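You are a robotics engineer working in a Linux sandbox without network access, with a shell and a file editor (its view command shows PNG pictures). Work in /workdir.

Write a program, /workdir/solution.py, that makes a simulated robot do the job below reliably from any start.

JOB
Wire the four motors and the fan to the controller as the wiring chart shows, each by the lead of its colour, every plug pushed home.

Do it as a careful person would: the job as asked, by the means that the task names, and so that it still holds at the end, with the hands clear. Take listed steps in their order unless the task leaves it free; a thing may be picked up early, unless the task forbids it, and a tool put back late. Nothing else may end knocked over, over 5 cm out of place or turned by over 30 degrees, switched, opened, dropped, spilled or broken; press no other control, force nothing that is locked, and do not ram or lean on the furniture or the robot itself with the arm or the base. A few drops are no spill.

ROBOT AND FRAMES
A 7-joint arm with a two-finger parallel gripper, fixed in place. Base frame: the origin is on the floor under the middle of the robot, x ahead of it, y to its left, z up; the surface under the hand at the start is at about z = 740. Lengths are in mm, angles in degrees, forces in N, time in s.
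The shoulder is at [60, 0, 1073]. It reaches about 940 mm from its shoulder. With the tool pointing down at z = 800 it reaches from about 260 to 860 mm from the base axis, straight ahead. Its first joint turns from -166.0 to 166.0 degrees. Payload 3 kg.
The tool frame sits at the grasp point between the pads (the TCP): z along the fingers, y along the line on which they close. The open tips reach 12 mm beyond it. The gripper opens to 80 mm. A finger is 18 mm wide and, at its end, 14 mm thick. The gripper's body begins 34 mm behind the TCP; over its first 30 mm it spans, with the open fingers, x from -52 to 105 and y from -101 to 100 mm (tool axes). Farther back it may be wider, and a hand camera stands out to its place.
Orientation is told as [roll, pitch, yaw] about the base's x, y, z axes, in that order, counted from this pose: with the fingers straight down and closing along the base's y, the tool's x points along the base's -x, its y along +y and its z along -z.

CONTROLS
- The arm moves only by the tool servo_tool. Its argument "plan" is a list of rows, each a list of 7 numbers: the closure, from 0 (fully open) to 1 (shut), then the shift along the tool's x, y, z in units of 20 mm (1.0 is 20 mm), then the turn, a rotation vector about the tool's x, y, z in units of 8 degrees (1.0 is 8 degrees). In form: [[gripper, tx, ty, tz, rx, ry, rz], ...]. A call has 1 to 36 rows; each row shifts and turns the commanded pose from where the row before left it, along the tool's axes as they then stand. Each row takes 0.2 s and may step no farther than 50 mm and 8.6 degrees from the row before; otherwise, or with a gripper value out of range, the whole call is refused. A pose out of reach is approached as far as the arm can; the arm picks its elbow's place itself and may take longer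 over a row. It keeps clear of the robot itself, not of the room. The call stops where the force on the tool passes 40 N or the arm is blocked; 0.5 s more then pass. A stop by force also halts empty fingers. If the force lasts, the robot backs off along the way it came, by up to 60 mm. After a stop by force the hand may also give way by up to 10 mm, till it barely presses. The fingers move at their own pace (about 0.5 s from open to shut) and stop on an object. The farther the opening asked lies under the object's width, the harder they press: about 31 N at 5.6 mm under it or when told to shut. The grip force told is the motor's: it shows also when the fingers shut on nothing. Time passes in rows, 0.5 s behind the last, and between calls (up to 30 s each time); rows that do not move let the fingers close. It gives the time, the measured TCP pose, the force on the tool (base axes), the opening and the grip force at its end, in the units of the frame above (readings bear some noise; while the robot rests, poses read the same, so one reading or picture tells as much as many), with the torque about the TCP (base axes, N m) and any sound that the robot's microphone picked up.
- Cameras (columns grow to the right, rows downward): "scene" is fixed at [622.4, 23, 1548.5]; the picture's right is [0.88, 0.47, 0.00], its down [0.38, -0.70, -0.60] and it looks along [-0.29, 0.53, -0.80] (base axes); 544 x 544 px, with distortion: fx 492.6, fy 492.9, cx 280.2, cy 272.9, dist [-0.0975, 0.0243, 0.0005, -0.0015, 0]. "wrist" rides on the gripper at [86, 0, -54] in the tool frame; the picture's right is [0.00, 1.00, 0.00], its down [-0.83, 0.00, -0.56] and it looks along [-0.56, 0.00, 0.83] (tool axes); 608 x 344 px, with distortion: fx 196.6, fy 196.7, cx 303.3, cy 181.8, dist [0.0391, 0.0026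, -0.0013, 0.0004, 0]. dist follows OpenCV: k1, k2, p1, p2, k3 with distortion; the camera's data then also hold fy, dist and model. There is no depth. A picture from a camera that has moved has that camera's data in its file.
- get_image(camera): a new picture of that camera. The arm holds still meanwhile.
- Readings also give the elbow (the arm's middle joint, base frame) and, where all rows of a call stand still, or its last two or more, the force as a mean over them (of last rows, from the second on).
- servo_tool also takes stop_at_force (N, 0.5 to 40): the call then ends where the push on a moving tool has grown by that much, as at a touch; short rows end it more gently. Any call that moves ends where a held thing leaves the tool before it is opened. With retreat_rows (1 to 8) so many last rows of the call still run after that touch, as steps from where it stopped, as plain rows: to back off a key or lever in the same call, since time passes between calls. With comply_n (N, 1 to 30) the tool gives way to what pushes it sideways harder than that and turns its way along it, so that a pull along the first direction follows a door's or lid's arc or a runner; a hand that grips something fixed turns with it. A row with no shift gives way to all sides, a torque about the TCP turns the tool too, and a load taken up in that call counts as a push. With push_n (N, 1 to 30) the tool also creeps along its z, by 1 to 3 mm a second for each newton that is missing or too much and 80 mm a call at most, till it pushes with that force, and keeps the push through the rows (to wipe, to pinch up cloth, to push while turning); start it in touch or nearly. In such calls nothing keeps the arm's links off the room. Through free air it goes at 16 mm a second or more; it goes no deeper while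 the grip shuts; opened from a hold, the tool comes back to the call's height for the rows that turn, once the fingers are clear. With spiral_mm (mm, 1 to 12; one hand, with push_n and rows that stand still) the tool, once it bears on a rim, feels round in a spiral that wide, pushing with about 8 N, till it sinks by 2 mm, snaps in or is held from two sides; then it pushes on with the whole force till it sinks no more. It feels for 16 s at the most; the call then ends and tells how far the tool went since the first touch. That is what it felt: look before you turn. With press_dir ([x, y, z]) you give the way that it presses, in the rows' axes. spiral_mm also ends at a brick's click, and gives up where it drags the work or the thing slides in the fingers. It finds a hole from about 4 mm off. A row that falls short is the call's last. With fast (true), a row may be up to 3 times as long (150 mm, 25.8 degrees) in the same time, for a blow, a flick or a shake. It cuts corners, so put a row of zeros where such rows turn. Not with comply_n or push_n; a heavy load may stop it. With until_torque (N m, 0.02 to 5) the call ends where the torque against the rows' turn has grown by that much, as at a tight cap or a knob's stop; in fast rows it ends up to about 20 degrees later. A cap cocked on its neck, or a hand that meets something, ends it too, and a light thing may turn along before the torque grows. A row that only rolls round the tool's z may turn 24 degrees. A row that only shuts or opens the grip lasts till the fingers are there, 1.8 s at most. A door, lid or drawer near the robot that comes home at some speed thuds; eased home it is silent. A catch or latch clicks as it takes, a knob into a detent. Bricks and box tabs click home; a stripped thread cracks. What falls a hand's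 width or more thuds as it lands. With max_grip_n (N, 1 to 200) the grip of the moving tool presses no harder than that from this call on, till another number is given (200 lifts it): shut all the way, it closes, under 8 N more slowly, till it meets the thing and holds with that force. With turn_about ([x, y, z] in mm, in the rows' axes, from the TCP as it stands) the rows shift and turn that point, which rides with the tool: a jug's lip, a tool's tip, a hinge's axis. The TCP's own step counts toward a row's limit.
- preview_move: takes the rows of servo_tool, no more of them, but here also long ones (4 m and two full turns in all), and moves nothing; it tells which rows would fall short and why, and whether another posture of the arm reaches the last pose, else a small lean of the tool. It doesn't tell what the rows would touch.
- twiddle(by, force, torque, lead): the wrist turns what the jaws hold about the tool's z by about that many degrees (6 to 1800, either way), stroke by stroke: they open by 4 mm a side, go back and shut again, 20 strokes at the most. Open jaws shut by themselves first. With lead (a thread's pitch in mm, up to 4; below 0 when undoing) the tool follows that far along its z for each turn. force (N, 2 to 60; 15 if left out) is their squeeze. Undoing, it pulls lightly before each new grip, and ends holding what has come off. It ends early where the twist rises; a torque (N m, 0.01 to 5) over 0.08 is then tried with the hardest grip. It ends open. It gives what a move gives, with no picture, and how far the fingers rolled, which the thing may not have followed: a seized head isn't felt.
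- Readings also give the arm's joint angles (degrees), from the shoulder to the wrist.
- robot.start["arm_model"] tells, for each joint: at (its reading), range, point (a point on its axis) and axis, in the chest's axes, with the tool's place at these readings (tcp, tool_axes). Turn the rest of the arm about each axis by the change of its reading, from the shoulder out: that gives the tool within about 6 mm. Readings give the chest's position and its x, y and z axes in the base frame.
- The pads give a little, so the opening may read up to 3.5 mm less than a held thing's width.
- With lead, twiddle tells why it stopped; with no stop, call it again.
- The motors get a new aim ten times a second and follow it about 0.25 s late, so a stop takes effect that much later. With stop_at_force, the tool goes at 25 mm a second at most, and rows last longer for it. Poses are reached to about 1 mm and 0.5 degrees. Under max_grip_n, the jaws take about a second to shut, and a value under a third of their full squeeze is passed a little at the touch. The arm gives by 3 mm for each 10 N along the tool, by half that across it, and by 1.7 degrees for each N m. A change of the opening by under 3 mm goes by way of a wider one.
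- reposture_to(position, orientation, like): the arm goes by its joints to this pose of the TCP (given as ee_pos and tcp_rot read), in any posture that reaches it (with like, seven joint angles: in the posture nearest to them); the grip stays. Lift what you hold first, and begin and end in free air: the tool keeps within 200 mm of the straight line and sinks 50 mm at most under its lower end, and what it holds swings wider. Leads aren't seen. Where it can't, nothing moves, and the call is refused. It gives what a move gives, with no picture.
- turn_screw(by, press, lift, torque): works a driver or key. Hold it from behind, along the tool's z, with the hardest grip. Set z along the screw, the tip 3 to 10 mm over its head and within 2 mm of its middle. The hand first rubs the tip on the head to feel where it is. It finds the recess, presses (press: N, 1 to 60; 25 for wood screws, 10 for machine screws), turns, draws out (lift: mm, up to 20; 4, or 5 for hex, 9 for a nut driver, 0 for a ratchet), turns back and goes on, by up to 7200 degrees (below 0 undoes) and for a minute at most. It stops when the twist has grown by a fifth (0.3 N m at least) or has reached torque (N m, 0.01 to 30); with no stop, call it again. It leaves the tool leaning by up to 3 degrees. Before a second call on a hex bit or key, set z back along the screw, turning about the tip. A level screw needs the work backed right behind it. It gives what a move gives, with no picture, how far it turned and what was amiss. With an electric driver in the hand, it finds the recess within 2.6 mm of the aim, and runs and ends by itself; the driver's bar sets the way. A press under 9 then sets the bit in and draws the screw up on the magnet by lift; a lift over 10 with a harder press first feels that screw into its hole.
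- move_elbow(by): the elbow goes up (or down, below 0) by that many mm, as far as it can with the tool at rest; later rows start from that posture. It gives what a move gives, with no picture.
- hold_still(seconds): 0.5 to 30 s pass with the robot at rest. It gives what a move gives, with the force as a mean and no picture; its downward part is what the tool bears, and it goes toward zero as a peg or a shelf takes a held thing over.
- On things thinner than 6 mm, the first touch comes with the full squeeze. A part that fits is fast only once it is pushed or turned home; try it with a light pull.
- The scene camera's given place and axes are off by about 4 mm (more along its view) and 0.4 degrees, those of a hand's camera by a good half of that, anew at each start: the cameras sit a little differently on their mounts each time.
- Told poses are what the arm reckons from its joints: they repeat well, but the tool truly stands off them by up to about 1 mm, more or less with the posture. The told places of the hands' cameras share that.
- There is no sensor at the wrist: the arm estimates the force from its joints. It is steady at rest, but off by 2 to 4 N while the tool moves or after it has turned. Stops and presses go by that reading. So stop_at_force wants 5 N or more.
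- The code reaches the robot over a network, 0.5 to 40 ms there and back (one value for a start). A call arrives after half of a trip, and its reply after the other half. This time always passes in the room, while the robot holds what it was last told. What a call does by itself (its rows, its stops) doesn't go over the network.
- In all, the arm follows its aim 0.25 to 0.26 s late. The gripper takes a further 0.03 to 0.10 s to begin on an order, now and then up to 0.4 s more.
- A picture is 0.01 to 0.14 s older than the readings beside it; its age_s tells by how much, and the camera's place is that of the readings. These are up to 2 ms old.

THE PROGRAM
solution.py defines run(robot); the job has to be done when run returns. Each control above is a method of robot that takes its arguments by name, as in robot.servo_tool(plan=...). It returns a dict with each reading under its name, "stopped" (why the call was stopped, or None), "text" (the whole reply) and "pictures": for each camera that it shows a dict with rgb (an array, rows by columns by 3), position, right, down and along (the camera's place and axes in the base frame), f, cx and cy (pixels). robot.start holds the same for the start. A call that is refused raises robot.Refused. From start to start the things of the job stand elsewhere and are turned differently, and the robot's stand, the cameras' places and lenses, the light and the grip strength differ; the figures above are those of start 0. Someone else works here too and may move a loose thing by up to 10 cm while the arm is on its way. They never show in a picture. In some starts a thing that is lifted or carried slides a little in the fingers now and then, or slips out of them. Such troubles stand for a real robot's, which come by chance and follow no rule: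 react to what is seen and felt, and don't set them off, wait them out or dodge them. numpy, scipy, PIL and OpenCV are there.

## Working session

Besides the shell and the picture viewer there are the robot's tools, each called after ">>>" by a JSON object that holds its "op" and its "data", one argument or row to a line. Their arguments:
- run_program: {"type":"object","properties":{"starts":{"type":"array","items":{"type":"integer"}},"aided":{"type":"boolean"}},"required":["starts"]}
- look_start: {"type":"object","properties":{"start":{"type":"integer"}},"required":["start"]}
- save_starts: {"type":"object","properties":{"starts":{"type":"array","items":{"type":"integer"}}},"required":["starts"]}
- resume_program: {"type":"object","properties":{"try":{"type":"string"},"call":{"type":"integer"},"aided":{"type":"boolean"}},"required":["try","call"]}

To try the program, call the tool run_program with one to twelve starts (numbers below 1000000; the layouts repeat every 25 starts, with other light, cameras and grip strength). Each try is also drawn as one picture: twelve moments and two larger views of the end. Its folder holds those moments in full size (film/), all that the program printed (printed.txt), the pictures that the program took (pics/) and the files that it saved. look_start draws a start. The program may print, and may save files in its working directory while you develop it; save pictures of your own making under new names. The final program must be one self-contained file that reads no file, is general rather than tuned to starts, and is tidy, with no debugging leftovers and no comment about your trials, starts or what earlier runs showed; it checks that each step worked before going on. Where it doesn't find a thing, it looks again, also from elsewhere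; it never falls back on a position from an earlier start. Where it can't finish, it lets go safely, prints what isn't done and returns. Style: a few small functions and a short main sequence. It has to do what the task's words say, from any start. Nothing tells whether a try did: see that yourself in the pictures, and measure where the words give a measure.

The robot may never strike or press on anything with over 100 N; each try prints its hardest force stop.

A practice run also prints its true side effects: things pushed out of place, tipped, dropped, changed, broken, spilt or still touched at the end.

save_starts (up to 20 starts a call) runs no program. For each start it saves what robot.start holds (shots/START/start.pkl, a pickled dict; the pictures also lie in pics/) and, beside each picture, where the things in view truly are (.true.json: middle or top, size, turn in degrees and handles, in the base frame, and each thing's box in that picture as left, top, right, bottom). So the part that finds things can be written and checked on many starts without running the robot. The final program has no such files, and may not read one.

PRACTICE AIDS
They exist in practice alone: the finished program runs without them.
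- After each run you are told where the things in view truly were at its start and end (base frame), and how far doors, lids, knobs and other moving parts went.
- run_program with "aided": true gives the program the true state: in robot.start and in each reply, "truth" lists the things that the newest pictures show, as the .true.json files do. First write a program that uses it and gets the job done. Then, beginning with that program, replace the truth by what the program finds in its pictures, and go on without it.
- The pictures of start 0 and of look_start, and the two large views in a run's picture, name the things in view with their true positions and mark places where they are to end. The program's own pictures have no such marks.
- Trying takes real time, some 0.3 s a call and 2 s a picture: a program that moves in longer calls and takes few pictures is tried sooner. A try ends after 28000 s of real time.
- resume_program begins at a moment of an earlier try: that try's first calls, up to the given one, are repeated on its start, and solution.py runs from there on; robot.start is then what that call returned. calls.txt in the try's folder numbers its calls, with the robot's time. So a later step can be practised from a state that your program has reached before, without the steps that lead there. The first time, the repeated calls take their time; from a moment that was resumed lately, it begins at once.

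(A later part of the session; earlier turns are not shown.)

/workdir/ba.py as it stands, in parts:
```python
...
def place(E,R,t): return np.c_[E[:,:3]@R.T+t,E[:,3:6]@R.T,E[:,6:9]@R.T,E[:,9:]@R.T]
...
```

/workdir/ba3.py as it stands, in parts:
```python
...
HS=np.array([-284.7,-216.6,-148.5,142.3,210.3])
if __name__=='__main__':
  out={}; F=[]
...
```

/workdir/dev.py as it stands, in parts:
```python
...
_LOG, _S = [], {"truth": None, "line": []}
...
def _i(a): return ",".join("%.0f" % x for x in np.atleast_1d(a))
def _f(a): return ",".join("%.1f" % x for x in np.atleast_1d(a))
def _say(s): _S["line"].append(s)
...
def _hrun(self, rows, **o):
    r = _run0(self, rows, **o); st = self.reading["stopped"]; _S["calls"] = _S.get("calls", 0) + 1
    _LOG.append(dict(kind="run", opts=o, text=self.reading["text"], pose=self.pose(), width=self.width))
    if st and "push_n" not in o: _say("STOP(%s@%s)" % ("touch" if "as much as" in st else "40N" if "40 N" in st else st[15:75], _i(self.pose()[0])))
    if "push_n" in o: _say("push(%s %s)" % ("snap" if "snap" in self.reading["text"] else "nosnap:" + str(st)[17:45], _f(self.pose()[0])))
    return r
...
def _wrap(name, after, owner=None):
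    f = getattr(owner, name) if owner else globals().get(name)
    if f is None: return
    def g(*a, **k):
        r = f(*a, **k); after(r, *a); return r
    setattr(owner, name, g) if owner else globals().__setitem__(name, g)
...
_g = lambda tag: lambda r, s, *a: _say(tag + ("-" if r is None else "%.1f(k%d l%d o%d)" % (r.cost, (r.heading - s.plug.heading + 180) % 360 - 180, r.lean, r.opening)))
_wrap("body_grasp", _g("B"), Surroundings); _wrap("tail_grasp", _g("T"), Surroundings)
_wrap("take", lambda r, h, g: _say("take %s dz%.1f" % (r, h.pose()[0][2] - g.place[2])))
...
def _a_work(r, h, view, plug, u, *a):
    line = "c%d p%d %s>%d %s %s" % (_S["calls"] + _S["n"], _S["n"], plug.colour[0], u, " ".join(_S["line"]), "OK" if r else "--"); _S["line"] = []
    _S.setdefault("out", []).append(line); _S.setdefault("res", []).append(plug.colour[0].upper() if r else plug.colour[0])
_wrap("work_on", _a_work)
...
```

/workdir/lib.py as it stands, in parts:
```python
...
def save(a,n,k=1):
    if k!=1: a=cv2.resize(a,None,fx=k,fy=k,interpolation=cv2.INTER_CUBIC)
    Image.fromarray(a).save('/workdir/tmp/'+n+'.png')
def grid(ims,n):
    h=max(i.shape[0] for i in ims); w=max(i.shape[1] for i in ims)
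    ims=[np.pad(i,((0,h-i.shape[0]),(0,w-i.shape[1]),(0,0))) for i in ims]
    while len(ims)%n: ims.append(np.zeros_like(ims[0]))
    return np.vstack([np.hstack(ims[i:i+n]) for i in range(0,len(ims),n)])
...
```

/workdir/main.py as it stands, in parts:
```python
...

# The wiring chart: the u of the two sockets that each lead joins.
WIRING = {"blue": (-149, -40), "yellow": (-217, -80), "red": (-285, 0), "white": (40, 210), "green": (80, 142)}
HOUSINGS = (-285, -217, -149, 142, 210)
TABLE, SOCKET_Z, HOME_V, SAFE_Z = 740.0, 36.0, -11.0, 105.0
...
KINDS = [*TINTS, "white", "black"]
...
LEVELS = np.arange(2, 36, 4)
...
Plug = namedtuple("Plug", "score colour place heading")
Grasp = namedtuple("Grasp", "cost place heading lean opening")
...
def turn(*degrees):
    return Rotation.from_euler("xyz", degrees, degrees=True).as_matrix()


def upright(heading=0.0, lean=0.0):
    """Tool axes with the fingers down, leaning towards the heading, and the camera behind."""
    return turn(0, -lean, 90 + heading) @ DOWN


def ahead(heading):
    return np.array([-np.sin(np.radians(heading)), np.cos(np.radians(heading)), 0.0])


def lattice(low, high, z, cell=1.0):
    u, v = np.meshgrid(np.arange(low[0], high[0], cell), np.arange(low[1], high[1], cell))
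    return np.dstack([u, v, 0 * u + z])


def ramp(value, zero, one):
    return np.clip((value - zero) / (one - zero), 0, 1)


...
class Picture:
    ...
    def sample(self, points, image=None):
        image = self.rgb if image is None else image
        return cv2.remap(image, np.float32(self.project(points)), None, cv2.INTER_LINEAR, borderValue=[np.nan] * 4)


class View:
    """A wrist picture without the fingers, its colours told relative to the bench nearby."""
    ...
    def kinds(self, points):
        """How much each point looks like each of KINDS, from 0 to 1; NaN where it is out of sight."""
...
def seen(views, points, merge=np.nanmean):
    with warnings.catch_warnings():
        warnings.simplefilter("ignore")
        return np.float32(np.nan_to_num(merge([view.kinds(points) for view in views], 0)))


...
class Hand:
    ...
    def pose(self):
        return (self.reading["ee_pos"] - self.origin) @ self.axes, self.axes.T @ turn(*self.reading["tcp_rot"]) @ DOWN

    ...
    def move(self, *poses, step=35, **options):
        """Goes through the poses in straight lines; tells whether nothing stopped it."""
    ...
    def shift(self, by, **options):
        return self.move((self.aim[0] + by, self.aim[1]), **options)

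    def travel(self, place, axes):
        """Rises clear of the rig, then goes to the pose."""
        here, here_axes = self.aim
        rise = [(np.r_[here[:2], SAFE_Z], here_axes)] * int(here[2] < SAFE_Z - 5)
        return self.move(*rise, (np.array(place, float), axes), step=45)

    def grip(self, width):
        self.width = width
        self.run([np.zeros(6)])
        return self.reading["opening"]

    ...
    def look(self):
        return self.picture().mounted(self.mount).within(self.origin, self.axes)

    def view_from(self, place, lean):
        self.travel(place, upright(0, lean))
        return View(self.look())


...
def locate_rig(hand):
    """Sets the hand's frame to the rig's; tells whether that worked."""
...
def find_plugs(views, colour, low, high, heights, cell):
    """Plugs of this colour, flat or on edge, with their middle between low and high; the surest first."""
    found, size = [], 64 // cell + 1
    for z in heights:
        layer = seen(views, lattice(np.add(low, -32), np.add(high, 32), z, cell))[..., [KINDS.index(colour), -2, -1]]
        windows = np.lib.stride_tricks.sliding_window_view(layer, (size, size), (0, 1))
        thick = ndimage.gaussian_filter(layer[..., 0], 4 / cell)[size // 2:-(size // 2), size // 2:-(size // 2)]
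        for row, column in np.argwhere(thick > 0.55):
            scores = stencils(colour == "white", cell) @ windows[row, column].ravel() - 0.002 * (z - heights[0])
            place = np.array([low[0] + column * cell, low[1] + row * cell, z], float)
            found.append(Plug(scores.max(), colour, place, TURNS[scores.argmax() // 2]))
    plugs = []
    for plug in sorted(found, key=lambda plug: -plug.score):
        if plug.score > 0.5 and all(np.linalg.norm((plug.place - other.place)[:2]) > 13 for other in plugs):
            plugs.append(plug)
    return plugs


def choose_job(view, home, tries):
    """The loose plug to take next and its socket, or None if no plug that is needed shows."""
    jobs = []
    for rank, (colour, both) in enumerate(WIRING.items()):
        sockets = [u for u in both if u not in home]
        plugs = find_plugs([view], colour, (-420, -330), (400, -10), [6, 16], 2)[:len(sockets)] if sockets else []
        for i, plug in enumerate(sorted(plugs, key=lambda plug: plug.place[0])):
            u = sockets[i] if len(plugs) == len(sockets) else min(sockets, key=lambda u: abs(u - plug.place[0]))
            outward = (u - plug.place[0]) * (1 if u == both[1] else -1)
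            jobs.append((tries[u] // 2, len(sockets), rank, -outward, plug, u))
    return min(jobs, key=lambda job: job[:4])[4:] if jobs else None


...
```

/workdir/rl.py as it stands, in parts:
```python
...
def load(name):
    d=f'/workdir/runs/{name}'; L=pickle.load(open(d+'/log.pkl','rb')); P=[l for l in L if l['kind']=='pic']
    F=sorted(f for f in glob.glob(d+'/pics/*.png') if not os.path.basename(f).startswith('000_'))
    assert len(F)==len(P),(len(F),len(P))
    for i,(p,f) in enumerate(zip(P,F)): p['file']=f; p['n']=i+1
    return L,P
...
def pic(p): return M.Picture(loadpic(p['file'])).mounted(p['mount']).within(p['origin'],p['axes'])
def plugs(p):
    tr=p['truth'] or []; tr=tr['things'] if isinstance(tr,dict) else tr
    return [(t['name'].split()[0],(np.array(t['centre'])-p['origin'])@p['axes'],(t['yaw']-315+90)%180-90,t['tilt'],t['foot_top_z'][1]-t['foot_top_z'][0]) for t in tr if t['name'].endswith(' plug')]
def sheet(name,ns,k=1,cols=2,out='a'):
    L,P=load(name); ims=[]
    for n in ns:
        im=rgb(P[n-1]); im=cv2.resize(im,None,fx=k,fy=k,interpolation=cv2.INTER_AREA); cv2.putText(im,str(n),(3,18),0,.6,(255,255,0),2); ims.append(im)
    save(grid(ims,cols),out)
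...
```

View /workdir/tmp/a.png

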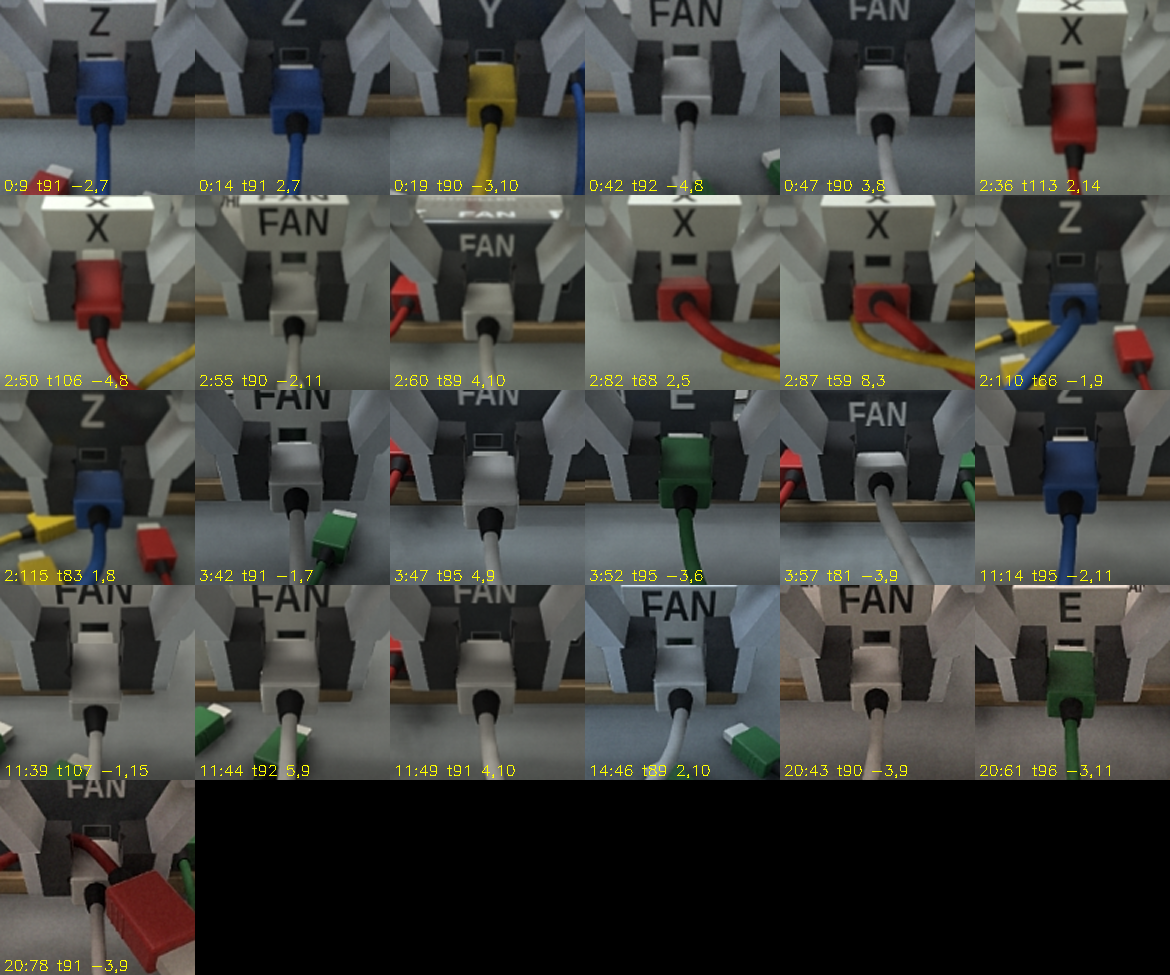

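```bash
cd /workdir && cat > t3.py <<'EOF'
from rl import *
from main import *
def seat(views, u, colour):
    shifts = np.arange(-12, 4, 0.25)
    def part(kind, back, front, z, half):
        points = lattice((u - half, back), (u + half + 0.1, front), z, 1).reshape(-1, 3) + np.outer(shifts, Y)[:, None]
        return seen(views, points)[..., KINDS.index(kind)].mean(1)
    body = part(colour, -23, -12, 41.5, 5)
    match = part(colour, -23, -19, 39.5, 1) - part("black", -23, -19, 39.5, 1) + part("black", -28, -24, 39, 1) - part(colour, -28, -24, 39, 1)
    i = match.argmax()
    return body[i], match[i]/2, shifts[i]
if __name__=='__main__':
  for s in (0,3,11,14,20,2):
    L,P=load(f'010_start{s}'); V=[View(pic(p)) for p in P[-4:-1]]; o=[]
    for c,us in WIRING.items():
        for u in us:
            k=np.argmin([abs(v.pic.place[0]-u) for v in V]); b,m,d=seat([V[k]],u,c)
            T=[t for t in plugs(P[-4+k]) if t[0]==c and np.linalg.norm(t[1]-[u,-10,36])<15]
            o.append(f'{c[0]}{u}: {b:.1f},{m:.1f},{d:.1f}'+(f'({T[0][1][1]:.0f})' if T else '(no)'))
    print(s,' '.join(o))
  sheet('010_start3',[76,77,78,79],.9)
EOF
python3 t3.py
```

```text
0 b-149: 1.0,1.0,-0.8(-10) b-40: 1.0,1.0,0.0(-10) y-217: 1.0,1.0,0.5(-10) y-80: 1.0,1.0,0.0(-11) r-285: 1.0,1.0,0.8(-10) r0: 0.0,0.4,-3.2(no) w40: 1.0,0.9,-0.5(-11) w210: 1.0,1.0,1.2(-10) g80: 1.0,0.9,0.5(-10) g142: 1.0,1.0,1.2(-10)
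3 b-149: 1.0,1.0,-1.2(-12) b-40: 1.0,0.9,0.5(-11) y-217: 0.7,0.6,-4.5(-17) y-80: 1.0,1.0,0.8(-11) r-285: 1.0,1.0,0.2(-11) r0: 1.0,0.9,-0.2(-11) w40: 1.0,0.9,0.5(-12) w210: 0.2,0.5,-4.0(no) g80: 1.0,0.9,0.0(-10) g142: 1.0,0.8,0.0(-11)
11 b-149: 1.0,1.0,-1.0(-12) b-40: 1.0,1.0,-2.5(-13) y-217: 1.0,1.0,0.2(-12) y-80: 0.0,0.4,-1.5(no) r-285: 1.0,1.0,0.2(-12) r0: 1.0,0.9,-0.5(-12) w40: 1.0,0.7,-0.8(-13) w210: 0.0,0.2,0.0(no) g80: 0.0,0.3,-11.5(-12) g142: 1.0,1.0,1.2(-12)
14 b-149: 1.0,0.9,-3.2(-14) b-40: 1.0,0.9,0.2(-12) y-217: 1.0,1.0,-0.8(-13) y-80: 0.0,0.3,-3.5(no) r-285: 1.0,1.0,0.8(-12) r0: 0.0,0.2,-1.5(no) w40: 0.0,0.4,-1.5(no) w210: 1.0,1.0,-0.5(-12) g80: 1.0,1.0,0.5(-13) g142: 1.0,1.0,0.2(-12)
20 b-149: 1.0,1.0,-0.8(-11) b-40: 0.0,0.0,-9.5(-11) y-217: 1.0,1.0,0.0(-11) y-80: 1.0,1.0,0.8(-11) r-285: 0.0,0.4,0.8(no) r0: 0.0,0.4,-2.0(no) w40: 1.0,1.0,-0.2(-11) w210: 1.0,1.0,-2.0(-12) g80: 1.0,1.0,-0.5(-11) g142: 0.0,0.0,-11.0(-12)
2 b-149: 1.0,1.0,0.0(-11) b-40: 1.0,1.0,1.8(-11) y-217: 0.0,0.4,-1.0(no) y-80: 0.0,0.4,-0.8(no) r-285: 0.0,0.4,1.5(no) r0: 0.0,0.2,-1.8(no) w40: 1.0,0.8,-0.2(-12) w210: 1.0,0.9,-2.5(-10) g80: 1.0,1.0,0.8(-10) g142: 1.0,1.0,0.2(-10)
```

View /workdir/tmp/a.png

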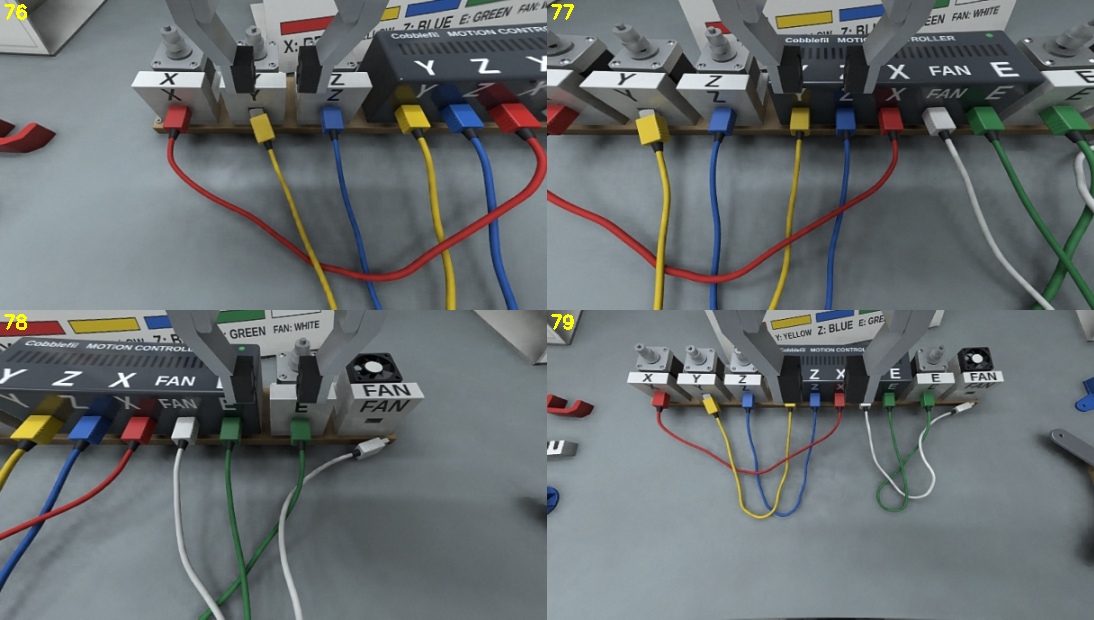

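```bash
cd /workdir && python3 - <<'EOF'
s=open('main.py').read()
s=s.replace('''# The wiring chart: the u of the two sockets that each lead joins.
WIRING = {"blue": (-149, -40), "yellow": (-217, -80), "red": (-285, 0), "white": (40, 210), "green": (80, 142)}
''','''# The wiring chart: the u of the two sockets that each lead joins. Wide loops go in before those that lie over them.
WIRING = {"red": (-285, 0), "yellow": (-217, -80), "blue": (-149, -40), "white": (40, 210), "green": (80, 142)}
SOCKETS = {u: colour for colour, both in WIRING.items() for u in both}
''')
s=s.replace('''- 0.002 * (z - heights[0])
            place = np.array([low[0] + column * cell, low[1] + row * cell, z], float)''','''- 0.003 * (z - heights[0])
            place = np.array([low[0] + column * cell, low[1] + row * cell, z])''')
s=s.replace('''        layer = seen(views, lattice(np.add(low, -32), np.add(high, 32), z, cell))[..., [KINDS.index(colour), -2, -1]]
''','''        layer = seen(views, lattice(np.add(low, -32), np.add(high, 32), z + 2.5, cell))
        layer = layer[..., [KINDS.index(colour), -2, -1]]
''')
a=s.index('def choose_job')
s=s[:a]+'''def seat(view, u):
    """How far the plug at this socket stands out from home, by its black sleeve; None if no plug shows there."""
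    gaps = np.arange(-4, 10, 0.25)

    def strip(back, front, z, half):
        points = lattice((u - half, back), (u + half + 0.1, front), z).reshape(-1, 3) - np.outer(gaps, Y)[:, None]
        return seen([view], points)[..., [KINDS.index(SOCKETS[u]), -1]].mean(1).T

    step = (strip(-23, -19, 39.5, 1) - strip(-28, -24, 39, 1)).T @ [0.5, -0.5]
    best = step.argmax()
    return gaps[best] if step[best] > 0.4 and strip(-23, -12, 41.5, 5)[0, best] > 0.6 else None


def inspect(hand, plug):
    """Looks at the plug from three sides; gives those views and the plug as they show it, or None."""
    u, v, _ = plug.place
    views = [hand.view_from((u + du, min(v + dv, 10), SAFE_Z), -5) for du, dv in ((-75, -10), (0, 45), (75, -10))]
    found = find_plugs(views, plug.colour, (u - 25, v - 25), (u + 25, v + 25), [5.5, 9, 13, 18, 24, 31], 1)
    return views, min(found, key=lambda other: np.linalg.norm(other.place - plug.place) - 100 * other.score, default=None)


# Choosing the next plug

def room(colour, place):
    """Distance from the loops that the leads before this one make once they are plugged in."""
    distances = [np.inf]
    for left, right in list(WIRING.values())[:list(WIRING).index(colour)]:
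        depth = 30 + np.sqrt(175 ** 2 - (right - left) ** 2 / 4)
        loop = np.float32([(left, 0), (left, -75), ((left + right) / 2, -depth), (right, -75), (right, 0)])
        distances.append(-cv2.pointPolygonTest(loop, (float(place[0]), float(place[1])), True))
    return min(distances)


def choose_job(view, home, tries):
    """The plug to take next and its socket (None to move it out of the way), or None if no needed plug shows."""
    jobs = []
    for rank, (colour, both) in enumerate(WIRING.items()):
        sockets = [u for u in both if u not in home]
        plugs = find_plugs([view], colour, (-420, -330), (400, -10), [5.5, 16], 2)[:len(sockets)] if sockets else []
        for i, plug in enumerate(sorted(plugs, key=lambda plug: plug.place[0])):
            u = sockets[i] if len(plugs) == len(sockets) else min(sockets, key=lambda u: abs(u - plug.place[0]))
            across, along, _ = ([u, 0, 0] - plug.place) @ turn(0, 0, plug.heading)
            opens = across * (1 if u == both[1] else -1) - 0.5 * along
            jobs.append(((tries[u] // 4, 1, rank, tries[u] // 2, -opens), plug, u))
            if room(colour, plug.place) < 32 and tries[colour] < 3 and len(sockets) == 2:
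                if any(other not in home for other in list(SOCKETS)[:2 * rank]):
                    jobs.append(((0, 0, rank, 0, room(colour, plug.place)), plug, None))
    return min(jobs, key=lambda job: job[0])[1:] if jobs else None


# Planning a grasp

def underside(opening):
    """Points on the underside of the hand, in tool axes."""
    def face(x, y, z):
        return lattice((x[0], y[0]), (x[1] + 0.1, y[1] + 0.1), z, 4.5).reshape(-1, 3)

    finger = [face((-9, 9), (opening / 2, opening / 2 + 13.5), 12) + [0, 0.33 * rise, -rise] for rise in (0, 12, 24)]
    rim = [face((x, x), (-101, 103), -34) for x in (-30, 30)] + [face((-30, 30), (y, y), -34) for y in (-101, 101)]
    return np.vstack(finger + [part * [1, -1, 1] for part in finger] + rim
                     + [face((-52, -52), (-20, 21), -42), face((95, 95), (-35, 37), -46)])


def carve(views, points):
    """How surely each point holds each lead: all views show something there, and most that lead's colour."""
    layers = np.array([view.kinds(points)[..., :5] for view in views])
    sighted = np.isfinite(layers[..., :1])
    layers = ndimage.maximum_filter(np.nan_to_num(layers), (1, 3, 3, 1))
    filled = np.where(sighted, layers.max(-1, keepdims=True), 1).min(0)
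    return ramp(filled, 0.3, 0.8) * ramp(layers.sum(0) / np.maximum(sighted.sum(0), 1), 0.5, 0.7)


class Surroundings:
    """Maps of what lies and hangs round a plug, and the grasps that they leave."""

    def __init__(self, hand, views, plug, home, failed):
        self.plug, self.failed, self.low = plug, failed, plug.place[:2] - 150
        self.anchors = home & set(WIRING[plug.colour])
        x, y, _ = hand.origin + hand.axes @ plug.place
        self.midway = np.degrees(np.arctan2(y, x) - np.arctan2(hand.axes[1, 1], hand.axes[0, 1])) + 45
        cells = lattice(self.low, self.low + 299.5, 0)
        u, v = cells[..., 0], cells[..., 1]
        filled = np.array([carve(views, cells + z * Z) for z in LEVELS]) * (v < -6)[..., None]
        self.own, every = filled[..., KINDS.index(plug.colour)], filled.max(-1)
        nose = np.linalg.norm((cells - plug.place - 17 * ahead(plug.heading))[..., :2], axis=-1) < 11
        others = np.delete(filled, KINDS.index(plug.colour), -1).max(-1) * ~(nose & (LEVELS < plug.place[2] + 9)[:, None, None])
        self.lying, self.raised = every[0], every[2:].max(0)
        self.foreign = others.max(0)
        self.hanging = np.max((others + self.own * (LEVELS > plug.place[2] + 14)[:, None, None]).clip(0, 1)
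                              * ramp(LEVELS, 10, 26)[:, None, None], 0)
        disc = cv2.getStructuringElement(cv2.MORPH_ELLIPSE, (11, 11))
        solid = [ndimage.binary_opening(layer > 0.5, disc) * z for layer, z in zip(every[1:], LEVELS[1:])]
        rig = [((u > -326) & (u < 252) & (v > front)) * top for front, top in ((-8, 13), (-4, 71), (25, 86))]
        self.rig = np.max(rig + [((abs(u - socket) < 11) & (v > -38)) * 44 for socket in home], 0)
        self.height = np.maximum(self.rig, np.max(solid, 0))

    def at(self, layer, points):
        column, row = np.clip(np.round(points[..., :2] - self.low), 0, 299).astype(int).T
        return layer[row, column]

    def fits(self, height, points):
        return np.all(self.at(height, points) <= np.maximum(points[:, 2], 0))

    def tail(self):
        """Places and headings along the plug's own cable, from its sleeve backwards."""
        def fit(bend, rise):
            line = place + np.outer(range(2, 20), rise * Z - ahead(heading + bend))
            cells = (line - np.r_[self.low, LEVELS[0]]) / [1, 1, 4]
            return ndimage.map_coordinates(self.own, cells.T[::-1], order=1, mode="nearest").mean()

        heading = self.plug.heading
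        place = self.plug.place - 20 * ahead(heading)
        for _ in range(11):
            bend, rise = max(itertools.product(range(-24, 25, 4), (-0.3, -0.1, 0, 0.2, 0.4)),
                             key=lambda way: fit(*way) - 0.003 * abs(way[0]) - 0.2 * abs(way[1] + 0.2))
            if fit(bend, rise) < 0.3:
                return
            heading += bend
            place = np.maximum(place + 10 * (rise * Z - ahead(heading)), [-np.inf, -np.inf, 2])
            yield place, heading

    def grasps(self, middle, heading, tip_z, openings, base):
        """Grasps about a point that the hand has room for, costed by the cables in the fingers' way."""
        for opening, lean, skew in itertools.product(openings, (6, 14, 22), range(-40, 41, 10)):
            facing = (heading + skew + 180) % 360 - 180
            if abs(facing - self.midway) > 140 or abs(facing) > 170:
                continue
            axes, flat = upright(facing, lean), turn(0, 0, facing)
            pad, gap, span = (lattice((left, -deep), (right + 0.1, deep + 0.1), 0, 2).reshape(-1, 3) @ flat.T
                              for left, right, deep in ((opening / 2, opening / 2 + 14, 10), (-opening / 2, opening / 2, 10),
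                                                        (-opening / 2 - 21, opening / 2 + 21, 14)))
            shape = underside(opening) @ axes.T
            for aside in (0, -3, 3):
                centre = middle + aside * flat[:, 0]
                place = np.r_[(centre - 9 * axes[:, 2])[:2], tip_z - shape[:, 2].min()]
                if self.fits(self.height, place + shape):
                    pads = centre + np.vstack([pad, -pad])
                    cost = base + 6 * self.at(self.raised, pads).mean() + 4 * self.at(self.lying, pads).mean()
                    cost += 20 * self.at(self.foreign, centre + gap).mean() + 60 * self.at(self.hanging, centre + span).mean()
                    cost += (skew / 45) ** 2 + lean / 60 + abs(aside) / 25 + abs(opening - 30) / 80
                    cost += sum(2 * ramp(np.linalg.norm(place - old.place) + abs(facing - old.heading) / 3, 20, 5)
                                for old in self.failed)
                    yield Grasp(cost, place, facing, lean, opening)

    def best_grasp(self):
        """The safest grasp, on the plug's body or else on its cable; None if the hand has no room for any."""
        plug = self.plug
        body = [self.grasps(plug.place - back * ahead(plug.heading), plug.heading, max(0.8, plug.place[2] - 7),
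                            (26, 31, 37), abs(back - 5) / 15) for back in (5, 2, 8)]
        tail = [self.grasps(place, heading, max(-0.5, place[2] - 8), (14, 22), 2 + i / 8)
                for i, (place, heading) in enumerate(self.tail())]
        return min(itertools.chain(*body, *tail), key=lambda grasp: grasp.cost, default=None)

    def clear_spot(self, grasp):
        """A pose for the hand that takes the plug to where the bench is free and will stay so."""
        crowd = ndimage.gaussian_filter(np.maximum(self.foreign / 2 + self.hanging, self.height > 0), 14)
        strung = ndimage.gaussian_filter(self.hanging, 10)
        heading = grasp.heading - np.clip(grasp.heading, -25, 25)
        axes, options = upright(heading, grasp.lean), []
        for distance, way in itertools.product(range(40, 150, 15), range(0, 360, 15)):
            place = grasp.place + distance * ahead(way)
            plug = place + turn(0, 0, heading - grasp.heading) @ (self.plug.place - grasp.place)
            cost = 10 * self.at(crowd, plug) + 10 * self.at(strung, np.linspace(grasp.place, place, 12)).max()
            cost += 4 * ramp(room(self.plug.colour, plug), 60, -20) + distance / 200 + max(0, abs(plug[1] + 140) - 50) / 20
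            cost += sum(max(0, np.hypot(plug[0] - u, plug[1]) - 270) for u in self.anchors) / 10
            cost += 9 * (not self.fits(self.rig, place + underside(30) @ axes.T)) + max(0, abs(plug[0] + 30) - 310) / 10
            options.append((cost, place))
        return min(options, key=lambda option: option[0])[1], axes


# Handling

def take(hand, grasp):
    """Comes down on the grasp and shuts; gives the opening, or None if the fingers didn't get there."""
    axes = upright(grasp.heading, grasp.lean)
    hand.width = grasp.opening
    if not (hand.travel(np.r_[grasp.place[:2], SAFE_Z], axes) and hand.move((grasp.place + 30 * Z, axes), step=25)):
        return None
    if not hand.move((grasp.place, axes), step=5, stop_at_force=9):
        hand.shift(0.5 * Z)
    return hand.grip(0) if hand.pose()[0][2] < grasp.place[2] + 6 else None


def set_down(hand, place, axes):
    """Carries what is held level to above the place, lowers it and lets go."""
    if hand.reading["opening"] > 1.5 and hand.move((np.r_[place[:2], hand.aim[0][2]], axes), step=15):
        hand.move((place + 1.5 * Z, axes), step=5, stop_at_force=8)
    hand.grip(max(24, hand.reading["opening"] + 8))


def topple(hand, side):
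    """Pushes a plug that stands on edge between the fingers over onto its flat."""
    hand.grip(40)
    hand.shift(8 * Z)
    hand.shift(30 * side * hand.aim[1][:, 1], step=5, stop_at_force=10)


def push(hand, **options):
    hand.run([np.zeros(6)] * 6, push_n=20, press_dir=[float(x) for x in Y @ hand.aim[1]], **options)
    return "snap" in hand.reading["text"]


def press_home(hand, u, gap):
    """Takes a plug that stands in its socket afresh and pushes it in; tells whether one was there."""
    axes = upright(0, 6)
    hand.grip(28)
    there = hand.move((np.array([u, HOME_V - 7 - gap, SOCKET_Z + 8]), axes), step=5, stop_at_force=9)
    there = there and 13 < hand.grip(0) < 17.5
    if there:
        push(hand)
    hand.grip(23)
    return there


def insert(hand, u, lean, held):
    """Pushes the held plug, its middle at held in tool axes, into the socket; tells whether it is in."""
    axes = upright(0, lean)
    goal = np.array([u, HOME_V, SOCKET_Z]) - axes @ held
    if not hand.move((np.r_[hand.aim[0][:2], goal[2] + 20], hand.aim[1]), (goal + [0, -45, 20], axes),
                     (goal + [0, -25, 3], axes), (goal - 15 * Y, axes), step=20):
        return False
    hand.look()
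    if push(hand, spiral_mm=4):
        hand.grip(23)
        return True
    gap = goal[1] - hand.pose()[0][1]
    return gap < 5.5 and press_home(hand, u, max(gap, 2))


def work_on(hand, view, plug, u, home, failed):
    """One go at a plug: into socket u if it can be had squarely, else to a better place. Tells whether it is in."""
    views, plug = inspect(hand, plug)
    around = plug and Surroundings(hand, views + [view], plug, home, failed)
    grasp = around and around.best_grasp()
    if grasp is None:
        return False
    failed.append(grasp)
    opening = take(hand, grasp)
    if opening is None:
        return False
    on_body = grasp.opening > 22
    if on_body and 8.5 < opening < 13:
        topple(hand, (-1) ** len(failed))
        return False
    if on_body and 13 < opening < 17.5 and u is not None and grasp.cost < 5:
        place, axes = hand.pose()
        if insert(hand, u, grasp.lean, (plug.place - place) @ axes * [1, 0, 1]):
            return True
        hand.shift([0, -30, 15])
    else:
        hand.shift((16 if on_body else 10) * Z)
    set_down(hand, *around.clear_spot(grasp))
    return False


def check_seats(hand):
    """Looks closely at all the sockets and pushes their plugs home; gives the sockets that hold one."""
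    gaps = {}
    for group in ((-285, -217, -149), (-80, -40, 0, 40), (80, 142, 210)):
        view = hand.view_from((np.mean(group), -10, SAFE_Z), -5)
        gaps.update({u: seat(view, u) for u in group})
    home = set()
    for u, gap in gaps.items():
        if gap is not None:
            hand.travel((u, HOME_V - 7, SAFE_Z), upright(0, 6))
            hand.shift([0, 0, 65 - SAFE_Z])
            home |= {u} if press_home(hand, u, max(gap, 0)) else set()
    return home


def run(robot):
    hand = Hand(robot)
    if not locate_rig(hand):
        print("Not done: the rig was not found, so nothing is wired.")
        return
    home, tries, failed = set(), Counter(), []
    for _ in range(32):
        view = hand.view_from((-30, -115, 250), -14)
        home = {u for u in home if seat(view, u) is not None}
        if len(home) == 10:
            home = check_seats(hand)
            if len(home) == 10:
                break
            continue
        job = choose_job(view, home, tries)
        if job is None:
            break
        plug, u = job
        tries[plug.colour if u is None else u] += 1
        if work_on(hand, view, plug, u, home, failed):
            home.add(u)
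            failed.clear()
    hand.view_from((-30, -115, 250), -14)
'''
open('main.py','w').write(s)
d=open('dev.py').read()
d=d.replace('''_wrap("body_grasp", _g("B"), Surroundings); _wrap("tail_grasp", _g("T"), Surroundings)''','''_wrap("best_grasp", _g("G"), Surroundings)
_wrap("seat", lambda r, v, u: (r is None or v.pic.place[2] < 250) and _say("seat%d=%s" % (u, r)))
_wrap("check_seats", lambda r, h: (_S["out"].append("check " + " ".join(_S["line"]).replace("push(nosnap: ", "(").replace("seat", "")), _S["res"].append("[%d]" % len(r)), _S.update(line=[])))''').replace('%s>%d %s %s"','%s>%s %s %s"').replace('''plug.colour[0].upper() if r else plug.colour[0])''','''plug.colour[0].upper() if r else plug.colour[0] + ("'" if u is None else ""))''')
d=d.replace('''"snap" if "snap" in self.reading["text"] else "nosnap:" + str(st)[17:45], _f(self.pose()[0])))''','''"snap" if "snap" in self.reading["text"] else "no" + str(st or "")[17:35], _i(self.pose()[0])))''')
open('dev.py','w').write(d)
EOF
cat > t4.py <<'EOF'
from rl import *
import time
class H: pass
ims=[]
for name,n,c,pl in (('010_start11',30,'red',(-87,-53,5.5,-40)),('010_start20',30,'red',(-268,-25,5.5,0)),('010_start3',30,'red',(-236,-48,5.5,50)),('010_start2',5,'blue',(-30,-124,9,10)),('010_start0',25,'red',(-130,-89,5.5,-20))):
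    L,P=load(name); V=[M.View(pic(p)) for p in P[n-1:n+3]]; h=H(); h.origin,h.axes=P[n]['origin'],P[n]['axes']; t=time.time()
    S=M.Surroundings(h,V,M.Plug(1,c,np.array(pl[:3],float),pl[3]),set(),[]); g=S.best_grasp(); print(g,S.midway,g and S.clear_spot(g)[0],time.time()-t)
    G=M.lattice(S.low+[70,20],S.low+[230,200],0)
    top=np.uint8(np.nan_to_num(V[2].pic.sample(G+[0,0,8])))
    for p,_ in S.tail(): cv2.circle(top,tuple(np.int32(p[:2]-S.low-[70,20]).tolist()),1,(255,255,255),-1)
    if g:
      for sg in (-1,1): cv2.polylines(top,[np.int32([(g.place+M.turn(0,0,g.heading)@[sg*(g.opening/2+a),b,0])[:2]-S.low-[70,20] for a,b in ((0,-9),(14,-9),(14,9),(0,9))])],True,(0,255,0))
    row=[top]+[np.uint8(255*np.dstack([m[20:200,70:230]]*3).clip(0,1)) for m in (S.lying,S.raised,S.hanging,S.foreign,S.height/40)]
    ims+=[r[::-1] for r in row]
save(grid(ims,6),'a',1.2)
EOF
python3 t4.py
```

```text
Grasp(cost=np.float64(11.728731677754137), place=array([-91. , -58.9,  14.6]), heading=-20, lean=14, opening=37) 63.14170019971186 [-190.6 -116.4   14.6] 1.2382986545562744
Grasp(cost=np.float64(3.619132131842011), place=array([-265.1, -135.7,   12.4]), heading=16, lean=6, opening=14) 76.80384565564485 [-335.8 -206.4   12.4] 1.3689765930175781
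Grasp(cost=np.float64(7.854870753914224), place=array([-236.1,  -53.5,   15.3]), heading=20, lean=22, opening=37) 68.34183252184098 [-263.6 -101.1   15.3] 1.4267070293426514
Grasp(cost=np.float64(2.768123038486658), place=array([ -21.5, -164.7,   12.4]), heading=-4, lean=6, opening=22) 60.26318620717585 [ -41.5 -199.4   12.4] 1.5321681499481201
Grasp(cost=np.float64(14.056500154026459), place=array([-131.4,  -94.6,   13.7]), heading=20, lean=6, opening=37) 62.31739721325863 [-244.  -159.6   13.7] 1.185805082321167
```

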